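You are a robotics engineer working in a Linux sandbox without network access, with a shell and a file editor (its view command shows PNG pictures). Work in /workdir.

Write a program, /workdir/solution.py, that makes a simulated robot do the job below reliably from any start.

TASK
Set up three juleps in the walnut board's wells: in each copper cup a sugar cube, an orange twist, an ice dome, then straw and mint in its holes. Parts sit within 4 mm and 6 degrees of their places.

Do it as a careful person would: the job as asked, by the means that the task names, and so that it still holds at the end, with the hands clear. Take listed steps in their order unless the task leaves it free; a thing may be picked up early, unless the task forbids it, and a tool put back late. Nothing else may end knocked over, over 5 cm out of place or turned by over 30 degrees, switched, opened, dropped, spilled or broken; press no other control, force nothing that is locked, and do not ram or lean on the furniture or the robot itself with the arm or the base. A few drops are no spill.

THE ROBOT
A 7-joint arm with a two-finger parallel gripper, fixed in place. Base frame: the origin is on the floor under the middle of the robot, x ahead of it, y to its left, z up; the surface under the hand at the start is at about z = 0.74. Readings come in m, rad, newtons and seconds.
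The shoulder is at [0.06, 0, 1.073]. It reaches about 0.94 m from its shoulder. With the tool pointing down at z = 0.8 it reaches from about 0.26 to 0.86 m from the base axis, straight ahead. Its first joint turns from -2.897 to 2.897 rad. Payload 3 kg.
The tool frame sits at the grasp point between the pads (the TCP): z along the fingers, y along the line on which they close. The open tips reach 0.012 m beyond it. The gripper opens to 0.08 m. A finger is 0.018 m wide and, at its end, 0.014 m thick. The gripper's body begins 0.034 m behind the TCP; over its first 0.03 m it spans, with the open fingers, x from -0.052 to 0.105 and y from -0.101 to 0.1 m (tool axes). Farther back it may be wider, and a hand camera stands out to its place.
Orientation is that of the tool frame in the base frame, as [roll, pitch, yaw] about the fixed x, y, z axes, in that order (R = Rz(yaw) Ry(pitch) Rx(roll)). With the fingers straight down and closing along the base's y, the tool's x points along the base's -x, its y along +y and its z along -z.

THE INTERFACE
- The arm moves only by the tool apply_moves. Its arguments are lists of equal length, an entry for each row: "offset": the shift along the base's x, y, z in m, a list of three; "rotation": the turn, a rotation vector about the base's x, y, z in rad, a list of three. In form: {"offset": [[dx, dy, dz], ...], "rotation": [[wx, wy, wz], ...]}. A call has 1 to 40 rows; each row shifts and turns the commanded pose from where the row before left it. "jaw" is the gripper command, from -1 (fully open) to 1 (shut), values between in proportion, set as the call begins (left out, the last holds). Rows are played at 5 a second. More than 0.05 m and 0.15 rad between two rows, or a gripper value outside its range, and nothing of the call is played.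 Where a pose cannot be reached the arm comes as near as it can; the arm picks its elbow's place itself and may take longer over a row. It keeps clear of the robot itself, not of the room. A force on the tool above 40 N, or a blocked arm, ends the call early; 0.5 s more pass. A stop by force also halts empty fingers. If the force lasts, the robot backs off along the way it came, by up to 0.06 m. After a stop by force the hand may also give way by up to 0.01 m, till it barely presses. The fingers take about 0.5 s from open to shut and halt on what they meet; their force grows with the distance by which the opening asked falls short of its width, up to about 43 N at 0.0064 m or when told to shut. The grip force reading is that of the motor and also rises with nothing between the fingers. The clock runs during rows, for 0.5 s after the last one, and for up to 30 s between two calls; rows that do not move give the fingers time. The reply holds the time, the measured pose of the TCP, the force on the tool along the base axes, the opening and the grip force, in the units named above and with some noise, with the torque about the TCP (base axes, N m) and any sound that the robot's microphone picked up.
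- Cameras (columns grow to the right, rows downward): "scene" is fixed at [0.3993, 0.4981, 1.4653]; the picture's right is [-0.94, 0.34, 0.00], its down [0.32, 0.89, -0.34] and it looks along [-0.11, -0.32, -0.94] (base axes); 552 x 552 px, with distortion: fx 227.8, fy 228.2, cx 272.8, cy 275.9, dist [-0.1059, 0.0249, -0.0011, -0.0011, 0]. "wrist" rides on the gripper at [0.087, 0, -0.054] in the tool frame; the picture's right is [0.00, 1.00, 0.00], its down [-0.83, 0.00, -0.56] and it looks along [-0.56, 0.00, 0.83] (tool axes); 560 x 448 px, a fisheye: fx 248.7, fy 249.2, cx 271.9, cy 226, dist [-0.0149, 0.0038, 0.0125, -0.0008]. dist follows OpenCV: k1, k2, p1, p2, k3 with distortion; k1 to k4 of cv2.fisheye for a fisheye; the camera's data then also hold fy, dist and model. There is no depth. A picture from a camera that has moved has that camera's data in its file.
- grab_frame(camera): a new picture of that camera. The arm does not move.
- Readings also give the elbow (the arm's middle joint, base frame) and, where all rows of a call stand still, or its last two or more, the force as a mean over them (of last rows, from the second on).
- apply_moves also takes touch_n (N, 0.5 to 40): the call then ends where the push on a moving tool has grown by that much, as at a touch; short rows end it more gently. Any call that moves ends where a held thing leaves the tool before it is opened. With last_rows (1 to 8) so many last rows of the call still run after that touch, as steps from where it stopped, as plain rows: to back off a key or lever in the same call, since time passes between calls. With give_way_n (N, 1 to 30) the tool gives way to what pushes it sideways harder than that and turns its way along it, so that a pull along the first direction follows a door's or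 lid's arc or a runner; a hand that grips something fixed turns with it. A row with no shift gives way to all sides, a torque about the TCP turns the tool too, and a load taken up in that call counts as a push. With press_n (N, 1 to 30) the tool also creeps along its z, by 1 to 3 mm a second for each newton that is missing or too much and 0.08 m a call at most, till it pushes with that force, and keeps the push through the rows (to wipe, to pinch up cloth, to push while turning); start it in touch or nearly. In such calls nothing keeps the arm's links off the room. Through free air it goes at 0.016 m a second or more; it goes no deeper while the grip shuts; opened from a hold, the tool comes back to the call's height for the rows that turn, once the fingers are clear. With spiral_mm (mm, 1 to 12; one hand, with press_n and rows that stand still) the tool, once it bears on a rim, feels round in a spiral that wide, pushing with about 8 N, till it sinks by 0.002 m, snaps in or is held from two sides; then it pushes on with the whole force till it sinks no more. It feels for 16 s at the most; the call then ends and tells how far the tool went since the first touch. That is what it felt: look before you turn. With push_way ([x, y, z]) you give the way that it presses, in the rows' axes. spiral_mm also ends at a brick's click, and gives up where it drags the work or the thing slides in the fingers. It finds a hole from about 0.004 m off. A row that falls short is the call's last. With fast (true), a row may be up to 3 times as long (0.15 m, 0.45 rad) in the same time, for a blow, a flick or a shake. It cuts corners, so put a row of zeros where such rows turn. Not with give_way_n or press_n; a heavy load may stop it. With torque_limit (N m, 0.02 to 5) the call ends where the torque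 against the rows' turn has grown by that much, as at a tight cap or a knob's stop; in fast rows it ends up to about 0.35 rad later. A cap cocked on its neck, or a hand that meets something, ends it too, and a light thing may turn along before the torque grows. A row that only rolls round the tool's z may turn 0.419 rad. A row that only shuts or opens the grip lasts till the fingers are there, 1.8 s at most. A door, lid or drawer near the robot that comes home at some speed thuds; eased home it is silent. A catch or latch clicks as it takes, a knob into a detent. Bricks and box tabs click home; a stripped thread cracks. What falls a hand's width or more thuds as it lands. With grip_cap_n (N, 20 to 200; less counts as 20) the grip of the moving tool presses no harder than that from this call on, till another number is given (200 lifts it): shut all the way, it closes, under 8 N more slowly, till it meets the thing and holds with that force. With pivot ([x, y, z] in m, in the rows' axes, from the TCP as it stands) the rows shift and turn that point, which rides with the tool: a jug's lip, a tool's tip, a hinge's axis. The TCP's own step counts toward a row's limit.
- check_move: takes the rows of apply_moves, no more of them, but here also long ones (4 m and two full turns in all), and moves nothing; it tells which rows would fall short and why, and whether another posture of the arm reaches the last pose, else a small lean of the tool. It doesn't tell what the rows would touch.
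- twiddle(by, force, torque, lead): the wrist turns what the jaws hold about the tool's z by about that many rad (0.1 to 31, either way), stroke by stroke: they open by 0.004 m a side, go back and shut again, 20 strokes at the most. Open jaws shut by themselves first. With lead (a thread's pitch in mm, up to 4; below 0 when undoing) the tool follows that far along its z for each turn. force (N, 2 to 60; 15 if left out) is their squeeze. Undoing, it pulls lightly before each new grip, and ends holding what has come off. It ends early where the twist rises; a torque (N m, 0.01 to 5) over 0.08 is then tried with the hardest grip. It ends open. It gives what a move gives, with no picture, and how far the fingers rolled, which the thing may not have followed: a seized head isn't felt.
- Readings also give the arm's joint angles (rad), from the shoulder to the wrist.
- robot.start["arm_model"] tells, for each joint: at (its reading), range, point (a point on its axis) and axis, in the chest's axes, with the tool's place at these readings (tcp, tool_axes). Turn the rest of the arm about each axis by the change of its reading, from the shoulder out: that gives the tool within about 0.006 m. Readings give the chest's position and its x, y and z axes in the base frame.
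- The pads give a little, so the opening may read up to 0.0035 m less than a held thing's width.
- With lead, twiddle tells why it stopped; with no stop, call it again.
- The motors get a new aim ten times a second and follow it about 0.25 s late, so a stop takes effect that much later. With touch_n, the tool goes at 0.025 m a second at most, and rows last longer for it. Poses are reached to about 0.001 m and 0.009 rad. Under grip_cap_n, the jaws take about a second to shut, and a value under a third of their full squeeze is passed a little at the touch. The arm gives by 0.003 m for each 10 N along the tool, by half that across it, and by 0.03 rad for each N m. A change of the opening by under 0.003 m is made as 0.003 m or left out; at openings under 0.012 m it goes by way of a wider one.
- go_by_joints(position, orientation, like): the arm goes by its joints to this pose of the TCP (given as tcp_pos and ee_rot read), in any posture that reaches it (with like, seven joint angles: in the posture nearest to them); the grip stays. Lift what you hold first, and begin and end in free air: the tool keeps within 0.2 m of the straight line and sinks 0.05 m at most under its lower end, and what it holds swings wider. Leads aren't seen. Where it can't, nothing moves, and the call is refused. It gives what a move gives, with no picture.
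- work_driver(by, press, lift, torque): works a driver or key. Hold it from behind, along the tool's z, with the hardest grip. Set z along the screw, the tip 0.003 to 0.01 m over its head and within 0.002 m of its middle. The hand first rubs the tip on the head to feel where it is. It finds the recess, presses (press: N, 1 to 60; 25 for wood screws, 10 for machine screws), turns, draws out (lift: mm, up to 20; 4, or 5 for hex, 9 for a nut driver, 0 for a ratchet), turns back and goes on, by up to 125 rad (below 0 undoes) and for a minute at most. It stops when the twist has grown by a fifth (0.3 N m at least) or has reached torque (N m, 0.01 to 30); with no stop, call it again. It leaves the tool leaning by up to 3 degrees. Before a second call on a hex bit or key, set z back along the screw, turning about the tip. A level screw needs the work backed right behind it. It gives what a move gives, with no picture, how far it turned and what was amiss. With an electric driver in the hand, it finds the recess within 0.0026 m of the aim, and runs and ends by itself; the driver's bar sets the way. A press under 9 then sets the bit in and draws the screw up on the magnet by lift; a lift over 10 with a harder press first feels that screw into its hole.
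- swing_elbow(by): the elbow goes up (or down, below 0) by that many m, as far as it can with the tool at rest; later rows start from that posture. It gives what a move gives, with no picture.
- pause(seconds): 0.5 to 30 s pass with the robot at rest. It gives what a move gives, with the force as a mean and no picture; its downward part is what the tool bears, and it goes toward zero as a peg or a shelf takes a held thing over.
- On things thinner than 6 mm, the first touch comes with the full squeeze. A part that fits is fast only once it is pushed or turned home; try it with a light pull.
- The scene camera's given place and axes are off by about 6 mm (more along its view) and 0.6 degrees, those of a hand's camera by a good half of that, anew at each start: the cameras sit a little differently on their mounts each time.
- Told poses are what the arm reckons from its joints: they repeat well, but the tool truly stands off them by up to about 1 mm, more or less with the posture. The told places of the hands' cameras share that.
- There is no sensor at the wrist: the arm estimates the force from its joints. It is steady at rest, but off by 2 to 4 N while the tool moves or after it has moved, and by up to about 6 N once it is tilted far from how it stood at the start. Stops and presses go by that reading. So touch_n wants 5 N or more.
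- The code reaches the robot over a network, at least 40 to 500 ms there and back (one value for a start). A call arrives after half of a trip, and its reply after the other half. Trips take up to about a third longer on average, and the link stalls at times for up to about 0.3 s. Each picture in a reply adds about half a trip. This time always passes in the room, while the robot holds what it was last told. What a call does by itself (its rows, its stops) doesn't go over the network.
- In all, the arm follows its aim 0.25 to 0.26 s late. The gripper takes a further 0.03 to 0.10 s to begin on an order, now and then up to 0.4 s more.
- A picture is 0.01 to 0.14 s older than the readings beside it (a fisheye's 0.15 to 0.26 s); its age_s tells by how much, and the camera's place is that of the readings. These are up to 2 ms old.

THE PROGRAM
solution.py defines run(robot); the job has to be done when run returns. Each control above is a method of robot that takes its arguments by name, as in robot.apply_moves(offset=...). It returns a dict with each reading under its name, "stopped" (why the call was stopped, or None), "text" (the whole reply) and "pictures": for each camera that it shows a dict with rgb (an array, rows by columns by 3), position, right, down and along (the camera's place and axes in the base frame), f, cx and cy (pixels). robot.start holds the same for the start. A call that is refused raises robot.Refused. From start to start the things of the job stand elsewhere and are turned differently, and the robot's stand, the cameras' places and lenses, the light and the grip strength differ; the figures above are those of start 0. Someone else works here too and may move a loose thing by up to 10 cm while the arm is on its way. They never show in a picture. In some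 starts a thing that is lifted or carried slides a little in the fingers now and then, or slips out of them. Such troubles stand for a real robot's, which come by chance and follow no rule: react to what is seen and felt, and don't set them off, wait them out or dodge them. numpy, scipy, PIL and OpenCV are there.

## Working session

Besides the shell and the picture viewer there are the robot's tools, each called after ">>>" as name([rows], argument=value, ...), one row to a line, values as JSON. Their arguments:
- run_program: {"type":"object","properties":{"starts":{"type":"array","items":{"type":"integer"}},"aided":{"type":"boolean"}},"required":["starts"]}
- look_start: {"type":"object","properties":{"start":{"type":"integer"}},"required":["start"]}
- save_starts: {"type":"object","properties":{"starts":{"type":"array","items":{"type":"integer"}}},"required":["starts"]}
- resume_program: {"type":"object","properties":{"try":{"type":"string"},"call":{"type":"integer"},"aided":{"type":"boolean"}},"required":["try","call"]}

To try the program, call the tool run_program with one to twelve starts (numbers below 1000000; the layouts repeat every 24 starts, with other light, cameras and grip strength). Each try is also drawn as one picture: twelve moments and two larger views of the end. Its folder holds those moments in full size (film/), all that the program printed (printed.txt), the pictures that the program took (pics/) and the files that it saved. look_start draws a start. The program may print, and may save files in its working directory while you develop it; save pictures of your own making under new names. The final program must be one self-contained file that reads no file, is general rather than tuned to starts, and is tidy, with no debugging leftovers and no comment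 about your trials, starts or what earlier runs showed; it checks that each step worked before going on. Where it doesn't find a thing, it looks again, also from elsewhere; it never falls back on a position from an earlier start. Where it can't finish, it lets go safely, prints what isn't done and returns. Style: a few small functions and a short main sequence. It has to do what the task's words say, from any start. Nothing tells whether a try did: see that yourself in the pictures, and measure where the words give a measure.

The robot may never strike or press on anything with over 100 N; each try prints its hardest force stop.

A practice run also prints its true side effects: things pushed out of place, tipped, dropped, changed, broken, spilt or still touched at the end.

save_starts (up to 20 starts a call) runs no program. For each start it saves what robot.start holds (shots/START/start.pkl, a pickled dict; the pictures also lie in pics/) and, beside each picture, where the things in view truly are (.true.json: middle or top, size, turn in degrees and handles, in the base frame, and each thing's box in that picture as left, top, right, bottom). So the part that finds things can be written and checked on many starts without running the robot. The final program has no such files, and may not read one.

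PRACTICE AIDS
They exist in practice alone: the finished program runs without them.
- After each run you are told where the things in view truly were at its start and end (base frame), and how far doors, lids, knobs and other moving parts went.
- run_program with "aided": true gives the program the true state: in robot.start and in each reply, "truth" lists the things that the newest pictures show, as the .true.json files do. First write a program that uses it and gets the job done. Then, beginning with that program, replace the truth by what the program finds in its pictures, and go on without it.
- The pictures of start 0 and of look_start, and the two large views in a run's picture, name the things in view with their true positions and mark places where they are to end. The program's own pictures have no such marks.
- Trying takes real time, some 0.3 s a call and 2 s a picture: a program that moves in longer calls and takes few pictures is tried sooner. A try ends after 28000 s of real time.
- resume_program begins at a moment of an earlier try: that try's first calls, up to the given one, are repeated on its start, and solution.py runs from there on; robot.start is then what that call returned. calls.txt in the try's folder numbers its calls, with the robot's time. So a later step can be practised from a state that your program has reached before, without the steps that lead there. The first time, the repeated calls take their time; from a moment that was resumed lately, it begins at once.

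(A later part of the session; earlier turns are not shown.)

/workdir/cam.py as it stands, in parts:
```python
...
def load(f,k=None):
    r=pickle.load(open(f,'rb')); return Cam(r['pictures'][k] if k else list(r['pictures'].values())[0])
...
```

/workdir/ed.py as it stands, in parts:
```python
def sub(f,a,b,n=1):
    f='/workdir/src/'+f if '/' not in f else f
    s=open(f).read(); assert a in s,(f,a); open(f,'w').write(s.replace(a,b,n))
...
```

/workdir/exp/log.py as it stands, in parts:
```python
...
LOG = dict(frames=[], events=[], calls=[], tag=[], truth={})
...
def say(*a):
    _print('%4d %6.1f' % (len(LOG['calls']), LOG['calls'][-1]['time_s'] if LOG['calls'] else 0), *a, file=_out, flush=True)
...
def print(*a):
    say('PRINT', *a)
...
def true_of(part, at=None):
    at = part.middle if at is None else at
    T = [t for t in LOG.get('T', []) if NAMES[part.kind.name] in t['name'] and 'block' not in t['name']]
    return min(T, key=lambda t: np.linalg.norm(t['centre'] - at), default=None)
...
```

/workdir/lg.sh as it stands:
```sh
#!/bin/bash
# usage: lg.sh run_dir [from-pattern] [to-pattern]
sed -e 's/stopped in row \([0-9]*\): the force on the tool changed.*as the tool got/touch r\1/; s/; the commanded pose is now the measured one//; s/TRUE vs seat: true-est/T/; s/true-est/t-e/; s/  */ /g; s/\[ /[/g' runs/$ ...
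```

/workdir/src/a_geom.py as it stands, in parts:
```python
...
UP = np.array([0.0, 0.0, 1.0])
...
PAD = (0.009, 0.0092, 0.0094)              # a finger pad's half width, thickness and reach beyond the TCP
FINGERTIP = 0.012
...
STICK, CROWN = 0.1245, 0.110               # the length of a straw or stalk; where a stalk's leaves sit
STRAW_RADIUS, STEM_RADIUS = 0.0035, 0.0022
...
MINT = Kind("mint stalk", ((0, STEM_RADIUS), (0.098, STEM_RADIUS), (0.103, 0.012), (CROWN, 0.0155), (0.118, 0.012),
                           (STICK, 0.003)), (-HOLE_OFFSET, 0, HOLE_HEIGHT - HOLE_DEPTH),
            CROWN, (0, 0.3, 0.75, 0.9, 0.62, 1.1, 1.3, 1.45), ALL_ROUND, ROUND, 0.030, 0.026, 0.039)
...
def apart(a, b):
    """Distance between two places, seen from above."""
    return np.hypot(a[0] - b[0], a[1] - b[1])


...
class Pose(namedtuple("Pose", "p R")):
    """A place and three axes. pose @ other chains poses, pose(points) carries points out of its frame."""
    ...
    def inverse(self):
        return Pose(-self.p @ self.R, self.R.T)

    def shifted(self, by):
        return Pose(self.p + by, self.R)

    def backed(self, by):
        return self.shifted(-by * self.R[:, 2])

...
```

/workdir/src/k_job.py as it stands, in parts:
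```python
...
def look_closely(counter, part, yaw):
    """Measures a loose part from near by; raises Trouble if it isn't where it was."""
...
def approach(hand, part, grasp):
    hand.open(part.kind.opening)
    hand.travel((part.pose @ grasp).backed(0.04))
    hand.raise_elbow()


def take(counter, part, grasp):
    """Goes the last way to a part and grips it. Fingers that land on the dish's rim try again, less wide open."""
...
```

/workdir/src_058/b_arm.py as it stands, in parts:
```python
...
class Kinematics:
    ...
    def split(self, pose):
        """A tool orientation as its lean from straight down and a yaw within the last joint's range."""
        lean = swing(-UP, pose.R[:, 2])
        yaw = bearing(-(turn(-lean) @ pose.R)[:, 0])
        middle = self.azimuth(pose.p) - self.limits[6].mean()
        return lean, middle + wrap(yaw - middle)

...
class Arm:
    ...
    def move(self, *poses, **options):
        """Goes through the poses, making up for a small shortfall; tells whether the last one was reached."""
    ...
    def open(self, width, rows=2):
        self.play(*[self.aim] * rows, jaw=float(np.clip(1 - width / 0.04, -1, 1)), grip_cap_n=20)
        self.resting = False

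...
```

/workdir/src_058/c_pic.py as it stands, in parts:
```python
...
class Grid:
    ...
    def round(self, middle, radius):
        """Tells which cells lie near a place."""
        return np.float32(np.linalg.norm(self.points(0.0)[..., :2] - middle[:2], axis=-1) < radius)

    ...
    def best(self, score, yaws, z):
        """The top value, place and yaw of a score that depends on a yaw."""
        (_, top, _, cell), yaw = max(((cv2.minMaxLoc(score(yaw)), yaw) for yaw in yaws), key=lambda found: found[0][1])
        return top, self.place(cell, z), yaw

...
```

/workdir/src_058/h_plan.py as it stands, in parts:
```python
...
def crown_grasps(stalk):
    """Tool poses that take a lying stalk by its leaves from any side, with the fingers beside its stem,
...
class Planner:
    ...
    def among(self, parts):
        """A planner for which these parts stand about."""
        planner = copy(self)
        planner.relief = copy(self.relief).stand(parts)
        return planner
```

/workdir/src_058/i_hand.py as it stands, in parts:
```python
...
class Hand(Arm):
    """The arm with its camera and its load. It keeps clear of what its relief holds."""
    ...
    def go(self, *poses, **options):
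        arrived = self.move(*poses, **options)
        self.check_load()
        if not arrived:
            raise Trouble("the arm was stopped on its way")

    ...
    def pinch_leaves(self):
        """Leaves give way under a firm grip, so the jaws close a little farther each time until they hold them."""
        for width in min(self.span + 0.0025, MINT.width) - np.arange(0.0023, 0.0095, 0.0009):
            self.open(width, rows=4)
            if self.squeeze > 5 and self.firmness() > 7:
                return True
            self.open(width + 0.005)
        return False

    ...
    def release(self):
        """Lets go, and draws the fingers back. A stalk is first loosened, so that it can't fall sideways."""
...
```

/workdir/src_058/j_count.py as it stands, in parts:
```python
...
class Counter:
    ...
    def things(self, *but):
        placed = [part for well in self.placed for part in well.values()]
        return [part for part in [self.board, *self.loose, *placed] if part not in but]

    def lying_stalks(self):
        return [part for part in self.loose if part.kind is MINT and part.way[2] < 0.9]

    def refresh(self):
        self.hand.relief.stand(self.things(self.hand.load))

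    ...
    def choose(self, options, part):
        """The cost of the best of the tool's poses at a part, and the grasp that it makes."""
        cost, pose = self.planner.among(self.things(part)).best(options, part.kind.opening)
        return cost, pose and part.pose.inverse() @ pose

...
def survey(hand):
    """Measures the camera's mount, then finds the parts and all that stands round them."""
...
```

```bash
cd /workdir; python3 - <<'E'
from ed import *
sub('src/i_hand.py','''        """Leaves give way under a firm grip, so the jaws close a little farther each time until they hold them."""''',
'''        """Leaves give way under a firm grip, so the jaws close a little farther each time until they hold them.
        Jaws that catch the stem bite hard, and must let go at once."""''')
sub('src/i_hand.py','''            self.open(width, rows=4)
            if self.squeeze > 5 and''','''            self.open(width, rows=4)
            if self.width < width - 0.0015:
                break
            if self.squeeze > 5 and''')
E
cat > exp/n2.py <<'E'

def _run(robot):
    hand = Hand(robot); counter = survey(hand); rng = np.random.default_rng(int(abs(counter.board.foot[0]) * 1e6))
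    t0 = time.time(); out = LOG['grips'] = []; spoiled = []
    def ease(st): return counter.choose([(p, c) for p, c in crown_grasps(st) if abs(p.R[:, 1] @ st.way) < 0.2][::5], st)[0]
    stalk = None
    while time.time() - t0 < 900:
        try:
            if stalk is None or stalk not in counter.loose:
                c = [s for s in counter.lying_stalks() if all(apart(s.middle, q) > 0.05 for q in spoiled)]
                if not c: break
                stalk = min(c, key=ease)
            options = [(p, c) for p, c in crown_grasps(stalk) if abs(p.R[:, 1] @ stalk.way) > 0.45]
            options = [options[k] for k in rng.permutation(len(options))[:60]]
            pl = counter.planner.among(counter.things(stalk)); pl.shunned = []
            pose = next((p for p, c in options if c < 2 and pl.best([(p, 0)], MINT.opening)[0] < 1.5), None)
            if pose is None: spoiled.append(stalk.middle); stalk = None; continue
            grasp = stalk.pose.inverse() @ pose
            look_closely(counter, stalk, hand.joints.split(pose)[1])
            t = true_of(stalk); axial = (t['centre'] - stalk.middle) @ stalk.way * 1e3
            if out: out[-1]['after'] = axial
            if abs(axial) > 2.5: say('SPOILED', axial); spoiled.append(stalk.middle); stalk = None; continue
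            approach(hand, stalk, grasp); n = len(LOG['calls'])
            rec = dict(before=axial, grasp=tuple(grasp), stalk=tuple(stalk.pose), off=t['centre'] - stalk.middle); out.append(rec)
            try:
                take(counter, stalk, grasp); rec['held'] = True
                here = hand.aim; hand.go(here.shifted(0.02 * UP)); hand.go(here); hand.release(); counter.refresh()
            finally:
                C = [c for c in LOG['calls'][n:] if 'pinch_leaves' in c['tag']]
                rec['seq'] = [(c['grip_width'] * 1e3, c['finger_force'], bool(c['stopped'])) for c in C]
                rec['tool'] = C and (C[0]['tcp_pos'], C[0]['ee_rot'])
                say('GRIP', rec.get('held'), grasp.R[2, 1].round(2), grasp.inverse()(CROWN * UP) * 1e3, ' '.join('%.1f/%.0f%s' % (w, f, '!' * s) for w, f, s in rec['seq']))
        except Trouble as e:
            say('T', e)
            if hand.load: hand.load = None; hand.open(0.04); hand.move(hand.aim.backed(0.04))
E
./mk.sh exp/log.py exp/n2.py; python3 -c "import solution"; rm -f log.txt
```

```text
(no output)
```

>>> run_program(starts=[144,145,147,149,150,152,153,154], aided=true)

```text
start 144: the program ran to its end; ended at 1342 s after 993 calls; force stops 0; side effects: none; picture: runs/061_start144/film.png
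truly, at the start (base frame, m): walnut serving board middle [0.359, 0.505, 0.751], turned -45.0 degrees; copper julep cup middle [0.257, 0.393, 0.787], turned 1.0 degrees; white sugar cube middle [0.515, 0.318, 0.751], turned -47.0 degrees; orange twist middle [0.546, 0.284, 0.751], turned -53.0 degrees; crushed ice dome middle [0.389, 0.632, 0.784], turned -44.0 degrees; black paper straw middle [0.626, 0.495, 0.808], turned -40.0 degrees; mint stalk middle [0.386, 0.177, 0.749], turned 53.0 degrees; copper julep cup middle [0.07, 0.505, 0.787], turned -133.0 degrees; white sugar cube middle [0.549, 0.35, 0.751], turned -40.0 degrees; orange twist middle [0.581, 0.316, 0.751], turned -47.0 degrees; crushed ice dome middle [0.452, 0.571, 0.784], turned -44.0 degrees; black paper straw middle [0.664, 0.463, 0.808], turned -40.0 degrees; mint stalk middle [0.751, 0.5, 0.749], turned -64.0 degrees; copper julep cup middle [0.338, 0.747, 0.787], turned -44.0 degrees; white sugar cube middle [0.584, 0.382, 0.751], turned -33.0 degrees; orange twist middle [0.615, 0.348, 0.751], turned -41.0 degrees
truly, at the end (base frame, m): walnut serving board middle [0.359, 0.505, 0.751], turned -45.0 degrees; copper julep cup middle [0.257, 0.393, 0.787], turned 1.0 degrees; white sugar cube middle [0.515, 0.318, 0.751], turned -47.0 degrees; orange twist middle [0.546, 0.284, 0.751], turned -53.0 degrees; crushed ice dome middle [0.389, 0.632, 0.784], turned -44.0 degrees; black paper straw middle [0.626, 0.495, 0.808], turned -40.0 degrees; mint stalk middle [0.333, 0.207, 0.749], turned 38.0 degrees; copper julep cup middle [0.07, 0.505, 0.787], turned -133.0 degrees; white sugar cube middle [0.549, 0.35, 0.751], turned -40.0 degrees; orange twist middle [0.581, 0.316, 0.751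], turned -47.0 degrees; crushed ice dome middle [0.452, 0.571, 0.784], turned -44.0 degrees; black paper straw middle [0.664, 0.463, 0.808], turned -40.0 degrees; mint stalk middle [0.751, 0.5, 0.749], turned -64.0 degrees; copper julep cup middle [0.338, 0.747, 0.787], turned -44.0 degrees; white sugar cube middle [0.584, 0.382, 0.751], turned -33.0 degrees; orange twist middle [0.615, 0.348, 0.751], turned -41.0 degrees

start 145: the program ran to its end; ended at 410 s after 266 calls; force stops 0; side effects: jl mint0 broken; jl mint1 broken; picture: runs/061_start145/film.png
truly, at the start (base frame, m): walnut serving board middle [0.346, 0.516, 0.751], turned -45.0 degrees; copper julep cup middle [0.128, 0.607, 0.787], turned -133.0 degrees; white sugar cube middle [0.483, 0.354, 0.751], turned -38.0 degrees; orange twist middle [0.52, 0.326, 0.751], turned -44.0 degrees; crushed ice dome middle [0.327, 0.692, 0.784], turned -46.0 degrees; black paper straw middle [0.593, 0.544, 0.808], turned -45.0 degrees; mint stalk middle [0.361, 0.283, 0.749], turned -71.0 degrees; copper julep cup middle [0.327, 0.833, 0.787], turned -37.0 degrees; white sugar cube middle [0.512, 0.391, 0.751], turned -31.0 degrees; orange twist middle [0.548, 0.363, 0.751], turned -38.0 degrees; crushed ice dome middle [0.389, 0.629, 0.784], turned -46.0 degrees; black paper straw middle [0.629, 0.508, 0.808], turned -45.0 degrees; mint stalk middle [0.27, 0.414, 0.749], turned -160.0 degrees; copper julep cup middle [0.433, 0.734, 0.787], turned 125.0 degrees; white sugar cube middle [0.541, 0.428, 0.751], turned -24.0 degrees; orange twist middle [0.577, 0.4, 0.751], turned -32.0 degrees
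truly, at the end (base frame, m): walnut serving board middle [0.346, 0.516, 0.751], turned -45.0 degrees; copper julep cup middle [0.128, 0.607, 0.787], turned -133.0 degrees; white sugar cube middle [0.483, 0.354, 0.751], turned -38.0 degrees; orange twist middle [0.52, 0.326, 0.751], turned -44.0 degrees; crushed ice dome middle [0.327, 0.692, 0.784], turned -46.0 degrees; black paper straw middle [0.593, 0.544, 0.808], turned -45.0 degrees; mint stalk middle [0.373, 0.285, 0.75], turned -72.0 degrees; copper julep cup middle [0.327, 0.833, 0.787], turned -37.0 degrees; white sugar cube middle [0.512, 0.391, 0.751], turned -31.0 degrees; orange twist middle [0.548, 0.363, 0.751], turned -38.0 degrees; crushed ice dome middle [0.389, 0.629, 0.784], turned -46.0 degrees; black paper straw middle [0.629, 0.508, 0.808], turned -45.0 degrees; mint stalk middle [0.27, 0.412, 0.75], turned -159.0 degrees; copper julep cup middle [0.433, 0.734, 0.787], turned 125.0 degrees; white sugar cube middle [0.541, 0.428, 0.751], turned -24.0 degrees; orange twist middle [0.577, 0.4, 0.751], turned -32.0 degrees

start 147: the program ran to its end; ended at 280 s after 203 calls; force stops 0; side effects: jl mint1 broken; picture: runs/061_start147/film.png
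truly, at the start (base frame, m): walnut serving board middle [0.522, 0.43, 0.751], turned -46.0 degrees; copper julep cup middle [0.37, 0.58, 0.787], turned 157.0 degrees; white sugar cube middle [0.646, 0.272, 0.751], turned -49.0 degrees; orange twist middle [0.677, 0.237, 0.751], turned -55.0 degrees; crushed ice dome middle [0.53, 0.579, 0.784], turned -43.0 degrees; black paper straw middle [0.812, 0.428, 0.808], turned -51.0 degrees; mint stalk middle [0.684, 0.58, 0.749], turned -104.0 degrees; copper julep cup middle [0.382, 0.378, 0.787], turned -136.0 degrees; white sugar cube middle [0.682, 0.303, 0.751], turned -42.0 degrees; orange twist middle [0.712, 0.268, 0.751], turned -49.0 degrees; crushed ice dome middle [0.594, 0.519, 0.784], turned -43.0 degrees; black paper straw middle [0.844, 0.389, 0.808], turned -51.0 degrees; mint stalk middle [0.487, 0.282, 0.749], turned 0.0 degrees; copper julep cup middle [0.474, 0.717, 0.787], turned -16.0 degrees; white sugar cube middle [0.717, 0.334, 0.751], turned -35.0 degrees; orange twist middle [0.748, 0.299, 0.751], turned -43.0 degrees
truly, at the end (base frame, m): walnut serving board middle [0.522, 0.43, 0.751], turned -46.0 degrees; copper julep cup middle [0.37, 0.58, 0.787], turned 157.0 degrees; white sugar cube middle [0.646, 0.272, 0.751], turned -49.0 degrees; orange twist middle [0.677, 0.237, 0.751], turned -55.0 degrees; crushed ice dome middle [0.53, 0.579, 0.784], turned -43.0 degrees; black paper straw middle [0.812, 0.428, 0.808], turned -51.0 degrees; mint stalk middle [0.684, 0.58, 0.749], turned -104.0 degrees; copper julep cup middle [0.382, 0.378, 0.787], turned -136.0 degrees; white sugar cube middle [0.682, 0.303, 0.751], turned -42.0 degrees; orange twist middle [0.712, 0.268, 0.751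], turned -49.0 degrees; crushed ice dome middle [0.594, 0.519, 0.784], turned -43.0 degrees; black paper straw middle [0.844, 0.389, 0.808], turned -51.0 degrees; mint stalk middle [0.503, 0.288, 0.75], turned -7.0 degrees; copper julep cup middle [0.474, 0.717, 0.787], turned -16.0 degrees; white sugar cube middle [0.717, 0.334, 0.751], turned -35.0 degrees; orange twist middle [0.748, 0.299, 0.751], turned -43.0 degrees

start 149: the program ran to its end; ended at 197 s after 115 calls; force stops 0; side effects: none; picture: runs/061_start149/film.png
truly, at the start (base frame, m): walnut serving board middle [0.562, 0.126, 0.751], turned -89.0 degrees; copper julep cup middle [0.521, 0.361, 0.787], turned -82.0 degrees; white sugar cube middle [0.55, -0.085, 0.751], turned -87.0 degrees; orange twist middle [0.552, -0.131, 0.751], turned -93.0 degrees; crushed ice dome middle [0.68, 0.223, 0.784], turned -90.0 degrees; black paper straw middle [0.757, -0.059, 0.808], turned -85.0 degrees; mint stalk middle [0.389, 0.132, 0.749], turned -152.0 degrees; copper julep cup middle [0.606, 0.34, 0.787], turned -85.0 degrees; white sugar cube middle [0.597, -0.082, 0.751], turned -80.0 degrees; orange twist middle [0.599, -0.128, 0.751], turned -87.0 degrees; crushed ice dome middle [0.68, 0.135, 0.784], turned -90.0 degrees; black paper straw middle [0.762, -0.109, 0.808], turned -85.0 degrees; mint stalk middle [0.754, 0.01, 0.754], turned 42.0 degrees; copper julep cup middle [0.745, 0.345, 0.787], turned -84.0 degrees; white sugar cube middle [0.643, -0.08, 0.751], turned -73.0 degrees; orange twist middle [0.646, -0.126, 0.751], turned -81.0 degrees
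truly, at the end (base frame, m): walnut serving board middle [0.562, 0.126, 0.751], turned -89.0 degrees; copper julep cup middle [0.521, 0.361, 0.787], turned -82.0 degrees; white sugar cube middle [0.55, -0.085, 0.751], turned -87.0 degrees; crushed ice dome middle [0.68, 0.223, 0.784], turned -90.0 degrees; black paper straw middle [0.757, -0.059, 0.808], turned -85.0 degrees; mint stalk middle [0.385, 0.127, 0.749], turned -155.0 degrees; copper julep cup middle [0.606, 0.34, 0.787], turned -85.0 degrees; white sugar cube middle [0.597, -0.082, 0.751], turned -80.0 degrees; crushed ice dome middle [0.68, 0.135, 0.784], turned -90.0 degrees; black paper straw middle [0.762, -0.109, 0.808], turned -85.0 degrees; mint stalk middle [0.754, 0.01, 0.754], turned 42.0 degrees; copper julep cup middle [0.745, 0.345, 0.787], turned -84.0 degrees; crushed ice dome middle [0.68, 0.047, 0.784], turned -90.0 degrees; black paper straw middle [0.767, -0.159, 0.808], turned -85.0 degrees; mint stalk middle [0.783, 0.162, 0.749], turned 32.0 degrees; green bitters bottle middle [0.53, 0.435, 0.792], turned -90.0 degrees

start 150: the program ran to its end; ended at 949 s after 649 calls; force stops 0; side effects: none; picture: runs/061_start150/film.png
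truly, at the start (base frame, m): walnut serving board middle [0.436, 0.186, 0.751], turned -178.0 degrees; copper julep cup middle [0.425, 0.31, 0.787], turned 74.0 degrees; white sugar cube middle [0.528, 0.044, 0.751], turned -86.0 degrees; orange twist middle [0.532, -0.002, 0.751], turned -92.0 degrees; crushed ice dome middle [0.665, 0.322, 0.784], turned -93.0 degrees; black paper straw middle [0.741, 0.036, 0.808], turned -88.0 degrees; mint stalk middle [0.468, 0.052, 0.749], turned -3.0 degrees; copper julep cup middle [0.758, 0.155, 0.787], turned 89.0 degrees; white sugar cube middle [0.575, 0.047, 0.751], turned -79.0 degrees; orange twist middle [0.579, 0.001, 0.751], turned -86.0 degrees; crushed ice dome middle [0.661, 0.234, 0.784], turned -93.0 degrees; black paper straw middle [0.742, -0.014, 0.808], turned -88.0 degrees; mint stalk middle [0.864, -0.062, 0.8], turned -89.0 degrees; copper julep cup middle [0.758, 0.418, 0.787], turned -169.0 degrees; white sugar cube middle [0.622, 0.05, 0.751], turned -72.0 degrees; orange twist middle [0.625, 0.004, 0.751], turned -80.0 degrees
truly, at the end (base frame, m): walnut serving board middle [0.435, 0.187, 0.751], turned -178.0 degrees; copper julep cup middle [0.425, 0.31, 0.787], turned 74.0 degrees; white sugar cube middle [0.528, 0.044, 0.751], turned -86.0 degrees; orange twist middle [0.532, -0.002, 0.751], turned -92.0 degrees; crushed ice dome middle [0.665, 0.322, 0.784], turned -93.0 degrees; black paper straw middle [0.741, 0.036, 0.808], turned -88.0 degrees; mint stalk middle [0.457, 0.08, 0.749], turned 8.0 degrees; copper julep cup middle [0.758, 0.155, 0.787], turned 89.0 degrees; white sugar cube middle [0.575, 0.047, 0.751], turned -79.0 degrees; orange twist middle [0.579, 0.001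, 0.751], turned -86.0 degrees; crushed ice dome middle [0.661, 0.234, 0.784], turned -93.0 degrees; black paper straw middle [0.742, -0.014, 0.808], turned -88.0 degrees; mint stalk middle [0.864, -0.062, 0.8], turned -89.0 degrees; copper julep cup middle [0.758, 0.418, 0.787], turned -169.0 degrees; white sugar cube middle [0.622, 0.05, 0.751], turned -72.0 degrees; orange twist middle [0.625, 0.004, 0.751], turned -80.0 degrees

start 152: the program ran to its end; ended at 1086 s after 766 calls; force stops 68, the hardest at 209 N; side effects: jl mint0 broken; picture: runs/061_start152/film.png
truly, at the start (base frame, m): walnut serving board middle [0.427, 0.016, 0.751], turned 169.0 degrees; copper julep cup middle [0.416, 0.204, 0.787], turned 150.0 degrees; white sugar cube middle [0.568, -0.122, 0.751], turned -92.0 degrees; orange twist middle [0.566, -0.168, 0.751], turned -98.0 degrees; crushed ice dome middle [0.669, 0.18, 0.784], turned -87.0 degrees; black paper straw middle [0.769, -0.107, 0.808], turned -80.0 degrees; mint stalk middle [0.431, -0.156, 0.749], turned -161.0 degrees; copper julep cup middle [0.524, 0.185, 0.787], turned -70.0 degrees; white sugar cube middle [0.615, -0.123, 0.751], turned -85.0 degrees; orange twist middle [0.613, -0.169, 0.751], turned -92.0 degrees; crushed ice dome middle [0.673, 0.093, 0.784], turned -87.0 degrees; black paper straw middle [0.778, -0.156, 0.808], turned -80.0 degrees; mint stalk middle [0.767, 0.191, 0.749], turned 113.0 degrees; copper julep cup middle [0.742, 0.339, 0.787], turned 39.0 degrees; white sugar cube middle [0.662, -0.124, 0.751], turned -78.0 degrees; orange twist middle [0.66, -0.17, 0.751], turned -86.0 degrees
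truly, at the end (base frame, m): walnut serving board middle [0.427, 0.016, 0.751], turned 169.0 degrees; copper julep cup middle [0.416, 0.204, 0.787], turned 150.0 degrees; white sugar cube middle [0.568, -0.122, 0.751], turned -92.0 degrees; crushed ice dome middle [0.669, 0.18, 0.784], turned -87.0 degrees; black paper straw middle [0.769, -0.107, 0.808], turned -80.0 degrees; mint stalk middle [0.501, -0.687, 0.75], turned -177.0 degrees; copper julep cup middle [0.524, 0.185, 0.787], turned -70.0 degrees; white sugar cube middle [0.615, -0.123, 0.751], turned -85.0 degrees; crushed ice dome middle [0.673, 0.093, 0.784], turned -87.0 degrees; black paper straw middle [0.778, -0.156, 0.808], turned -80.0 degrees; mint stalk middle [0.767, 0.191, 0.749], turned 113.0 degrees; copper julep cup middle [0.742, 0.339, 0.787], turned 39.0 degrees; white sugar cube middle [0.662, -0.124, 0.751], turned -78.0 degrees; orange twist middle [0.66, -0.17, 0.751], turned -86.0 degrees; crushed ice dome middle [0.677, 0.005, 0.784], turned -87.0 degrees; black paper straw middle [0.787, -0.205, 0.808], turned -80.0 degrees

start 153: the program ran to its end; ended at 1351 s after 918 calls; force stops 0; side effects: none; picture: runs/061_start153/film.png
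truly, at the start (base frame, m): walnut serving board middle [0.249, 0.427, 0.751], turned -2.0 degrees; copper julep cup middle [0.072, 0.625, 0.787], turned -43.0 degrees; white sugar cube middle [0.467, 0.365, 0.751], turned -45.0 degrees; orange twist middle [0.499, 0.332, 0.751], turned -51.0 degrees; crushed ice dome middle [0.343, 0.682, 0.784], turned -47.0 degrees; black paper straw middle [0.601, 0.537, 0.808], turned -49.0 degrees; mint stalk middle [0.528, 0.638, 0.749], turned 48.0 degrees; copper julep cup middle [0.239, 0.719, 0.787], turned -47.0 degrees; white sugar cube middle [0.5, 0.398, 0.751], turned -38.0 degrees; orange twist middle [0.532, 0.366, 0.751], turned -45.0 degrees; crushed ice dome middle [0.403, 0.618, 0.784], turned -47.0 degrees; black paper straw middle [0.634, 0.499, 0.808], turned -49.0 degrees; mint stalk middle [0.364, 0.29, 0.749], turned 164.0 degrees; copper julep cup middle [0.308, 0.775, 0.787], turned -59.0 degrees; white sugar cube middle [0.533, 0.431, 0.751], turned -31.0 degrees; orange twist middle [0.566, 0.399, 0.751], turned -39.0 degrees
truly, at the end (base frame, m): walnut serving board middle [0.249, 0.427, 0.751], turned -2.0 degrees; copper julep cup middle [0.072, 0.625, 0.787], turned -43.0 degrees; white sugar cube middle [0.467, 0.365, 0.751], turned -45.0 degrees; orange twist middle [0.499, 0.332, 0.751], turned -51.0 degrees; crushed ice dome middle [0.343, 0.682, 0.784], turned -47.0 degrees; black paper straw middle [0.601, 0.537, 0.808], turned -49.0 degrees; mint stalk middle [0.528, 0.638, 0.749], turned 48.0 degrees; copper julep cup middle [0.239, 0.719, 0.787], turned -47.0 degrees; white sugar cube middle [0.5, 0.398, 0.751], turned -38.0 degrees; orange twist middle [0.532, 0.366, 0.751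], turned -45.0 degrees; crushed ice dome middle [0.403, 0.618, 0.784], turned -47.0 degrees; black paper straw middle [0.634, 0.499, 0.808], turned -49.0 degrees; mint stalk middle [0.323, 0.255, 0.749], turned 147.0 degrees; copper julep cup middle [0.308, 0.775, 0.787], turned -59.0 degrees; white sugar cube middle [0.533, 0.431, 0.751], turned -31.0 degrees; orange twist middle [0.566, 0.399, 0.751], turned -39.0 degrees

start 154: the program ran to its end; ended at 1310 s after 981 calls; force stops 0; side effects: none; picture: runs/061_start154/film.png
truly, at the start (base frame, m): walnut serving board middle [0.461, 0.079, 0.751], turned 7.0 degrees; copper julep cup middle [0.528, 0.343, 0.787], turned 29.0 degrees; white sugar cube middle [0.55, -0.063, 0.751], turned -86.0 degrees; orange twist middle [0.553, -0.109, 0.751], turned -92.0 degrees; crushed ice dome middle [0.68, 0.223, 0.784], turned -90.0 degrees; black paper straw middle [0.77, -0.058, 0.808], turned -82.0 degrees; mint stalk middle [0.59, 0.252, 0.749], turned -61.0 degrees; copper julep cup middle [0.443, 0.244, 0.787], turned 143.0 degrees; white sugar cube middle [0.597, -0.06, 0.751], turned -79.0 degrees; orange twist middle [0.6, -0.106, 0.751], turned -86.0 degrees; crushed ice dome middle [0.68, 0.135, 0.784], turned -90.0 degrees; black paper straw middle [0.777, -0.108, 0.808], turned -82.0 degrees; mint stalk middle [0.402, -0.078, 0.749], turned -89.0 degrees; copper julep cup middle [0.777, 0.204, 0.787], turned 91.0 degrees; white sugar cube middle [0.644, -0.057, 0.751], turned -72.0 degrees; orange twist middle [0.647, -0.103, 0.751], turned -80.0 degrees
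truly, at the end (base frame, m): walnut serving board middle [0.461, 0.079, 0.751], turned 7.0 degrees; white sugar cube middle [0.55, -0.063, 0.751], turned -86.0 degrees; orange twist middle [0.553, -0.109, 0.751], turned -92.0 degrees; crushed ice dome middle [0.68, 0.223, 0.784], turned -90.0 degrees; black paper straw middle [0.77, -0.058, 0.808], turned -82.0 degrees; white sugar cube middle [0.597, -0.06, 0.751], turned -79.0 degrees; orange twist middle [0.6, -0.106, 0.751], turned -86.0 degrees; crushed ice dome middle [0.68, 0.135, 0.784], turned -90.0 degrees; black paper straw middle [0.777, -0.108, 0.808], turned -82.0 degrees; mint stalk middle [0.454, -0.062, 0.749], turned -79.0 degrees; copper julep cup middle [0.777, 0.204, 0.787], turned 91.0 degrees; white sugar cube middle [0.644, -0.057, 0.751], turned -72.0 degrees; orange twist middle [0.647, -0.103, 0.751], turned -80.0 degrees; crushed ice dome middle [0.68, 0.047, 0.784], turned -90.0 degrees; black paper straw middle [0.783, -0.157, 0.808], turned -82.0 degrees; mint stalk middle [0.771, 0.092, 0.749], turned 0.0 degrees
```

```bash
cd /workdir; ./lg.sh 061_start152 | grep -v -E "choose|close t-e|leaves|held" | cut -c1-190 | awk '/STOP/{n++} n<9' | tail -22; echo; grep -o -E "STOP [a-z_/]* stopped in row [0-9]*: .{40}" runs/061_start152/log.txt | sed -e 's/row [0-9]*//' | sort | uniq -c | sort -rn | head
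```

```text
376  about [array([765.9, -38.5, 750. ]), array([769.1, 190.2, 749.6]), array([488.3, -566.8, 750. ])]
376  T the mint stalk isn't where it was
390  about [array([765.9, -38.5, 750. ]), array([769.1, 190.2, 749.6]), array([493. , -603.4, 749.3])]
390  T the mint stalk isn't where it was
396  STOP look_closely stopped in row 5: the force on the tool passed its limit at 123 N (the readings are from after the stop) [-1.4, 0.4, -0.3] [0.4467, -0.6864, 0.888]
396  T the arm met something on its way
410  about [array([765.9, -38.5, 750. ]), array([769.1, 190.2, 749.6]), array([497.3, -642.3, 749. ])]
410  T the mint stalk isn't where it was
414  STOP look_closely stopped in row 6: the force on the tool passed its limit at 152 N (the readings are from after the stop) [-2.2, 3.6, -0.3] [0.557, -0.6887, 0.8802]
414  T the arm met something on its way
416  STOP look_closely stopped in row 5: the force on the tool passed its limit at 48 N (the readings are from after the stop) [-0.5, 2.3, 0.9] [0.5318, -0.6799, 0.875]
416  T the arm met something on its way
427  STOP look_closely/look_about stopped in row 10: the force on the tool passed its limit at 62 N (the readings are from after the stop) [0.1, 0.2, 0.0] [0.497, -0.6598
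427  T the arm met something on its way
438  STOP look_closely/look_about stopped in row 10: the force on the tool passed its limit at 53 N (the readings are from after the stop) [-3.1, 5.0, 0.4] [0.496, -0.659
438  T the arm met something on its way
440  STOP look_closely stopped in row 3: the force on the tool passed its limit at 40 N (the readings are from after the stop) [-0.7, 4.1, 1.4] [0.4823, -0.6663, 0.9084]
440  T the arm met something on its way
444  STOP look_closely stopped in row 6: the force on the tool passed its limit at 90 N (the readings are from after the stop) [-0.3, 0.0, 0.6] [0.5569, -0.688, 0.8826]
444  T the arm met something on its way
448  STOP look_closely stopped in row 6: the force on the tool passed its limit at 157 N (the readings are from after the stop) [-3.4, 5.0, 1.5] [0.5563, -0.6885, 0.8788]
448  T the arm met something on its way

     47 STOP look_closely stopped in : the force on the tool passed its limit a
     21 STOP look_closely/look_about stopped in : the force on the tool passed its limit a
      3 STOP take/grip/pinch_leaves stopped in : the held thing left the tool; the comman
```

```bash
cd /workdir; cat > t179.py <<'E'
from dev import *
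D=[]
for d in sorted(glob.glob('runs/061_start*')):
    for g in pickle.load(open(d+'/log.pkl','rb')).get('grips',[]):
        if not g.get('seq'): continue
        T=Pose(np.array(g['tool'][0]),Rotation.from_euler('xyz',g['tool'][1]).as_matrix()); S=T.inverse()@Pose(*g['stalk'])
        way=S.R[:,2]; crown=S(CROWN*UP); stem=crown+np.outer(np.linspace(-0.06,-0.008,53),way)
        stem=stem[(np.abs(stem[:,1])>0.012)&(np.abs(stem[:,1])<0.036)]
        m=(np.hypot(np.maximum(np.abs(stem[:,0])-PAD[0],0),np.maximum(stem[:,2]-FINGERTIP,0)).min()-STEM_RADIUS)*1e3 if len(stem) else 30
        mx=max(f for w,f,s in g['seq'])
        D.append((m,d[-3:],way,crown*1e3,mx,g.get('held'),any(s for w,f,s in g['seq']),g['before'],g.get('after',np.nan),g['seq']))
D.sort(key=lambda x:x[0]); print(len(D))
for m,d,way,crown,mx,held,st,b,a,seq in D:
    if mx>16 or not held or st: print('m %.1f'%m,d,way.round(2),crown.round(),'max %.0f'%mx,held,'ax %.1f->%.1f'%(b,a),' '.join('%.1f/%.0f%s'%(w,f,'!'*s) for w,f,s in seq if w<30)[-70:])
for lo,hi in ((-3,0.7),(0.7,2),(2,3),(3,4.5),(4.5,6),(6,9),(9,99)):
    S=[x for x in D if lo<=x[0]<hi]; print(lo,hi,len(S),'bite',sum(x[4]>17 for x in S),'miss',sum(not x[5] for x in S))
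E
python3 t179.py
```

```text
120
m 1.7 152 [ 0.75  0.66 -0.03] [ 1. -0.  0.] max 9 True ax -1.2->-2.3 28.3/4 27.4/4! 26.8/9 26.8/8 26.8/8 26.8/8 26.8/8
m 2.6 150 [-0.76 -0.65 -0.09] [0. 0. 1.] max 27 True ax -0.3->-1.1 26.4/27! 26.2/27 26.2/26 26.2/27 26.2/26
m 2.6 144 [ 0.54 -0.78  0.32] [-6.  1.  7.] max 26 True ax -0.7->-0.6 25.4/26! 25.4/26 25.4/26 25.4/25 25.4/26
m 3.5 145 [-0.68 -0.55 -0.48] [-6.  2.  8.] max 27 None ax -0.2->-3.0 28.1/2 24.4/27!
m 3.5 152 [ 0.83 -0.55 -0.09] [ 4. -0.  6.] max 10 True ax -1.1->-1.2 28.3/4 27.6/4! 27.0/9 27.0/9 27.0/9 27.0/10 27.0/9
m 3.6 153 [-0.74  0.54 -0.39] [-5.  1.  7.] max 19 True ax -1.1->-0.7 26.5/19! 26.4/18 26.4/19 26.4/18 26.4/18
m 4.4 153 [-0.75 -0.66  0.03] [ 1. -0.  0.] max 19 True ax -0.8->-0.6 26.7/19! 26.5/19 26.5/19 26.5/19 26.5/19
m 4.5 144 [ 0.61 -0.79 -0.  ] [-7.  0.  6.] max 25 None ax -0.9->-0.5 24.8/25!
m 4.8 147 [ 0.8   0.59 -0.09] [ 1. -0.  1.] max 23 None ax -2.5->-133.3 28.0/0 24.6/23!
m 5.0 150 [ 0.66 -0.66 -0.37] [-0.  0. 11.] max 28 True ax -0.3->-1.0 28.3/3 25.7/28! 25.2/27 25.2/26 25.2/27 25.2/27
m 5.1 144 [ 0.78 -0.62 -0.09] [-1.  0. 11.] max 23 None ax -0.5->-0.6 25.7/23!
m 5.1 144 [ 0.47  0.69 -0.55] [ 0. -2. 11.] max 26 True ax -0.4->-1.0 27.8/2 25.1/25! 25.1/25 25.1/26 25.1/25 25.1/25
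m 5.9 152 [0.53 0.83 0.16] [-9.  0.  1.] max 30 None ax -2.3->nan 26.4/0 26.4/0 21.9/30!
m 6.1 153 [-0.82 -0.47 -0.32] [-6. -1.  7.] max 19 True ax -0.9->-1.2 26.7/19! 26.7/19 26.7/19 26.7/19 26.7/19
m 7.2 153 [-0.56 -0.83 -0.01] [10.  0.  1.] max 18 None ax -0.8->-0.2 26.3/0 23.4/18
m 7.9 144 [-0.36 -0.67 -0.65] [ 1. -0. 10.] max 26 True ax -1.0->-0.2 28.1/2 25.4/25! 25.4/26 25.4/26 25.4/25 25.4/25
m 7.9 145 [-0.75 -0.67 -0.03] [6. 0. 1.] max 28 None ax -1.5->-0.2 27.4/0 26.4/0 25.7/1 22.4/28
m 8.2 150 [ 0.8  -0.58 -0.15] [-1. -1. 10.] max 26 True ax -1.0->-0.0 28.3/2 25.4/26! 25.4/26 25.4/26 25.4/26 25.4/26
m 8.3 145 [-0.74 -0.65  0.13] [ 5. -1.  1.] max 26 None ax 1.3->-1.5 25.1/26!
m 8.3 154 [ 0.79 -0.61 -0.03] [-4. -0.  7.] max 22 True ax -0.2->-0.4 26.2/21! 26.2/21 26.0/21 26.0/22 26.0/21
m 8.4 154 [ 0.7  -0.72  0.02] [-8.  0.  1.] max 21 True ax -0.2->-0.1 27.5/0 24.9/21! 24.9/21 24.9/21 24.9/21 24.9/21
m 8.4 147 [-0.37 -0.66 -0.65] [-0. -1. 10.] max 21 None ax -0.7->-2.5 25.2/21!
m 9.8 154 [ 0.69 -0.68  0.24] [-9. -0.  1.] max 23 True ax -0.0->-0.6 27.5/0 26.8/1 24.4/23! 24.4/23 24.4/22 24.4/23 24.4/22
m 10.8 149 [ 0.82  0.48 -0.32] [-0. -0.  9.] max 25 None ax -2.5->-4.8 29.1/0 24.2/25!
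m 11.2 154 [ 0.8  -0.59 -0.03] [-5. -1.  6.] max 21 None ax -0.4->-0.5 26.0/21!
m 11.7 149 [-0.84 -0.53  0.08] [4. 1. 6.] max 24 None ax -0.5->-2.5 24.6/24!
-3 0.7 7 bite 0 miss 0
0.7 2 9 bite 0 miss 0
2 3 10 bite 2 miss 0
3 4.5 23 bite 4 miss 2
4.5 6 17 bite 5 miss 3
6 9 27 bite 9 miss 4
9 99 27 bite 4 miss 3
```

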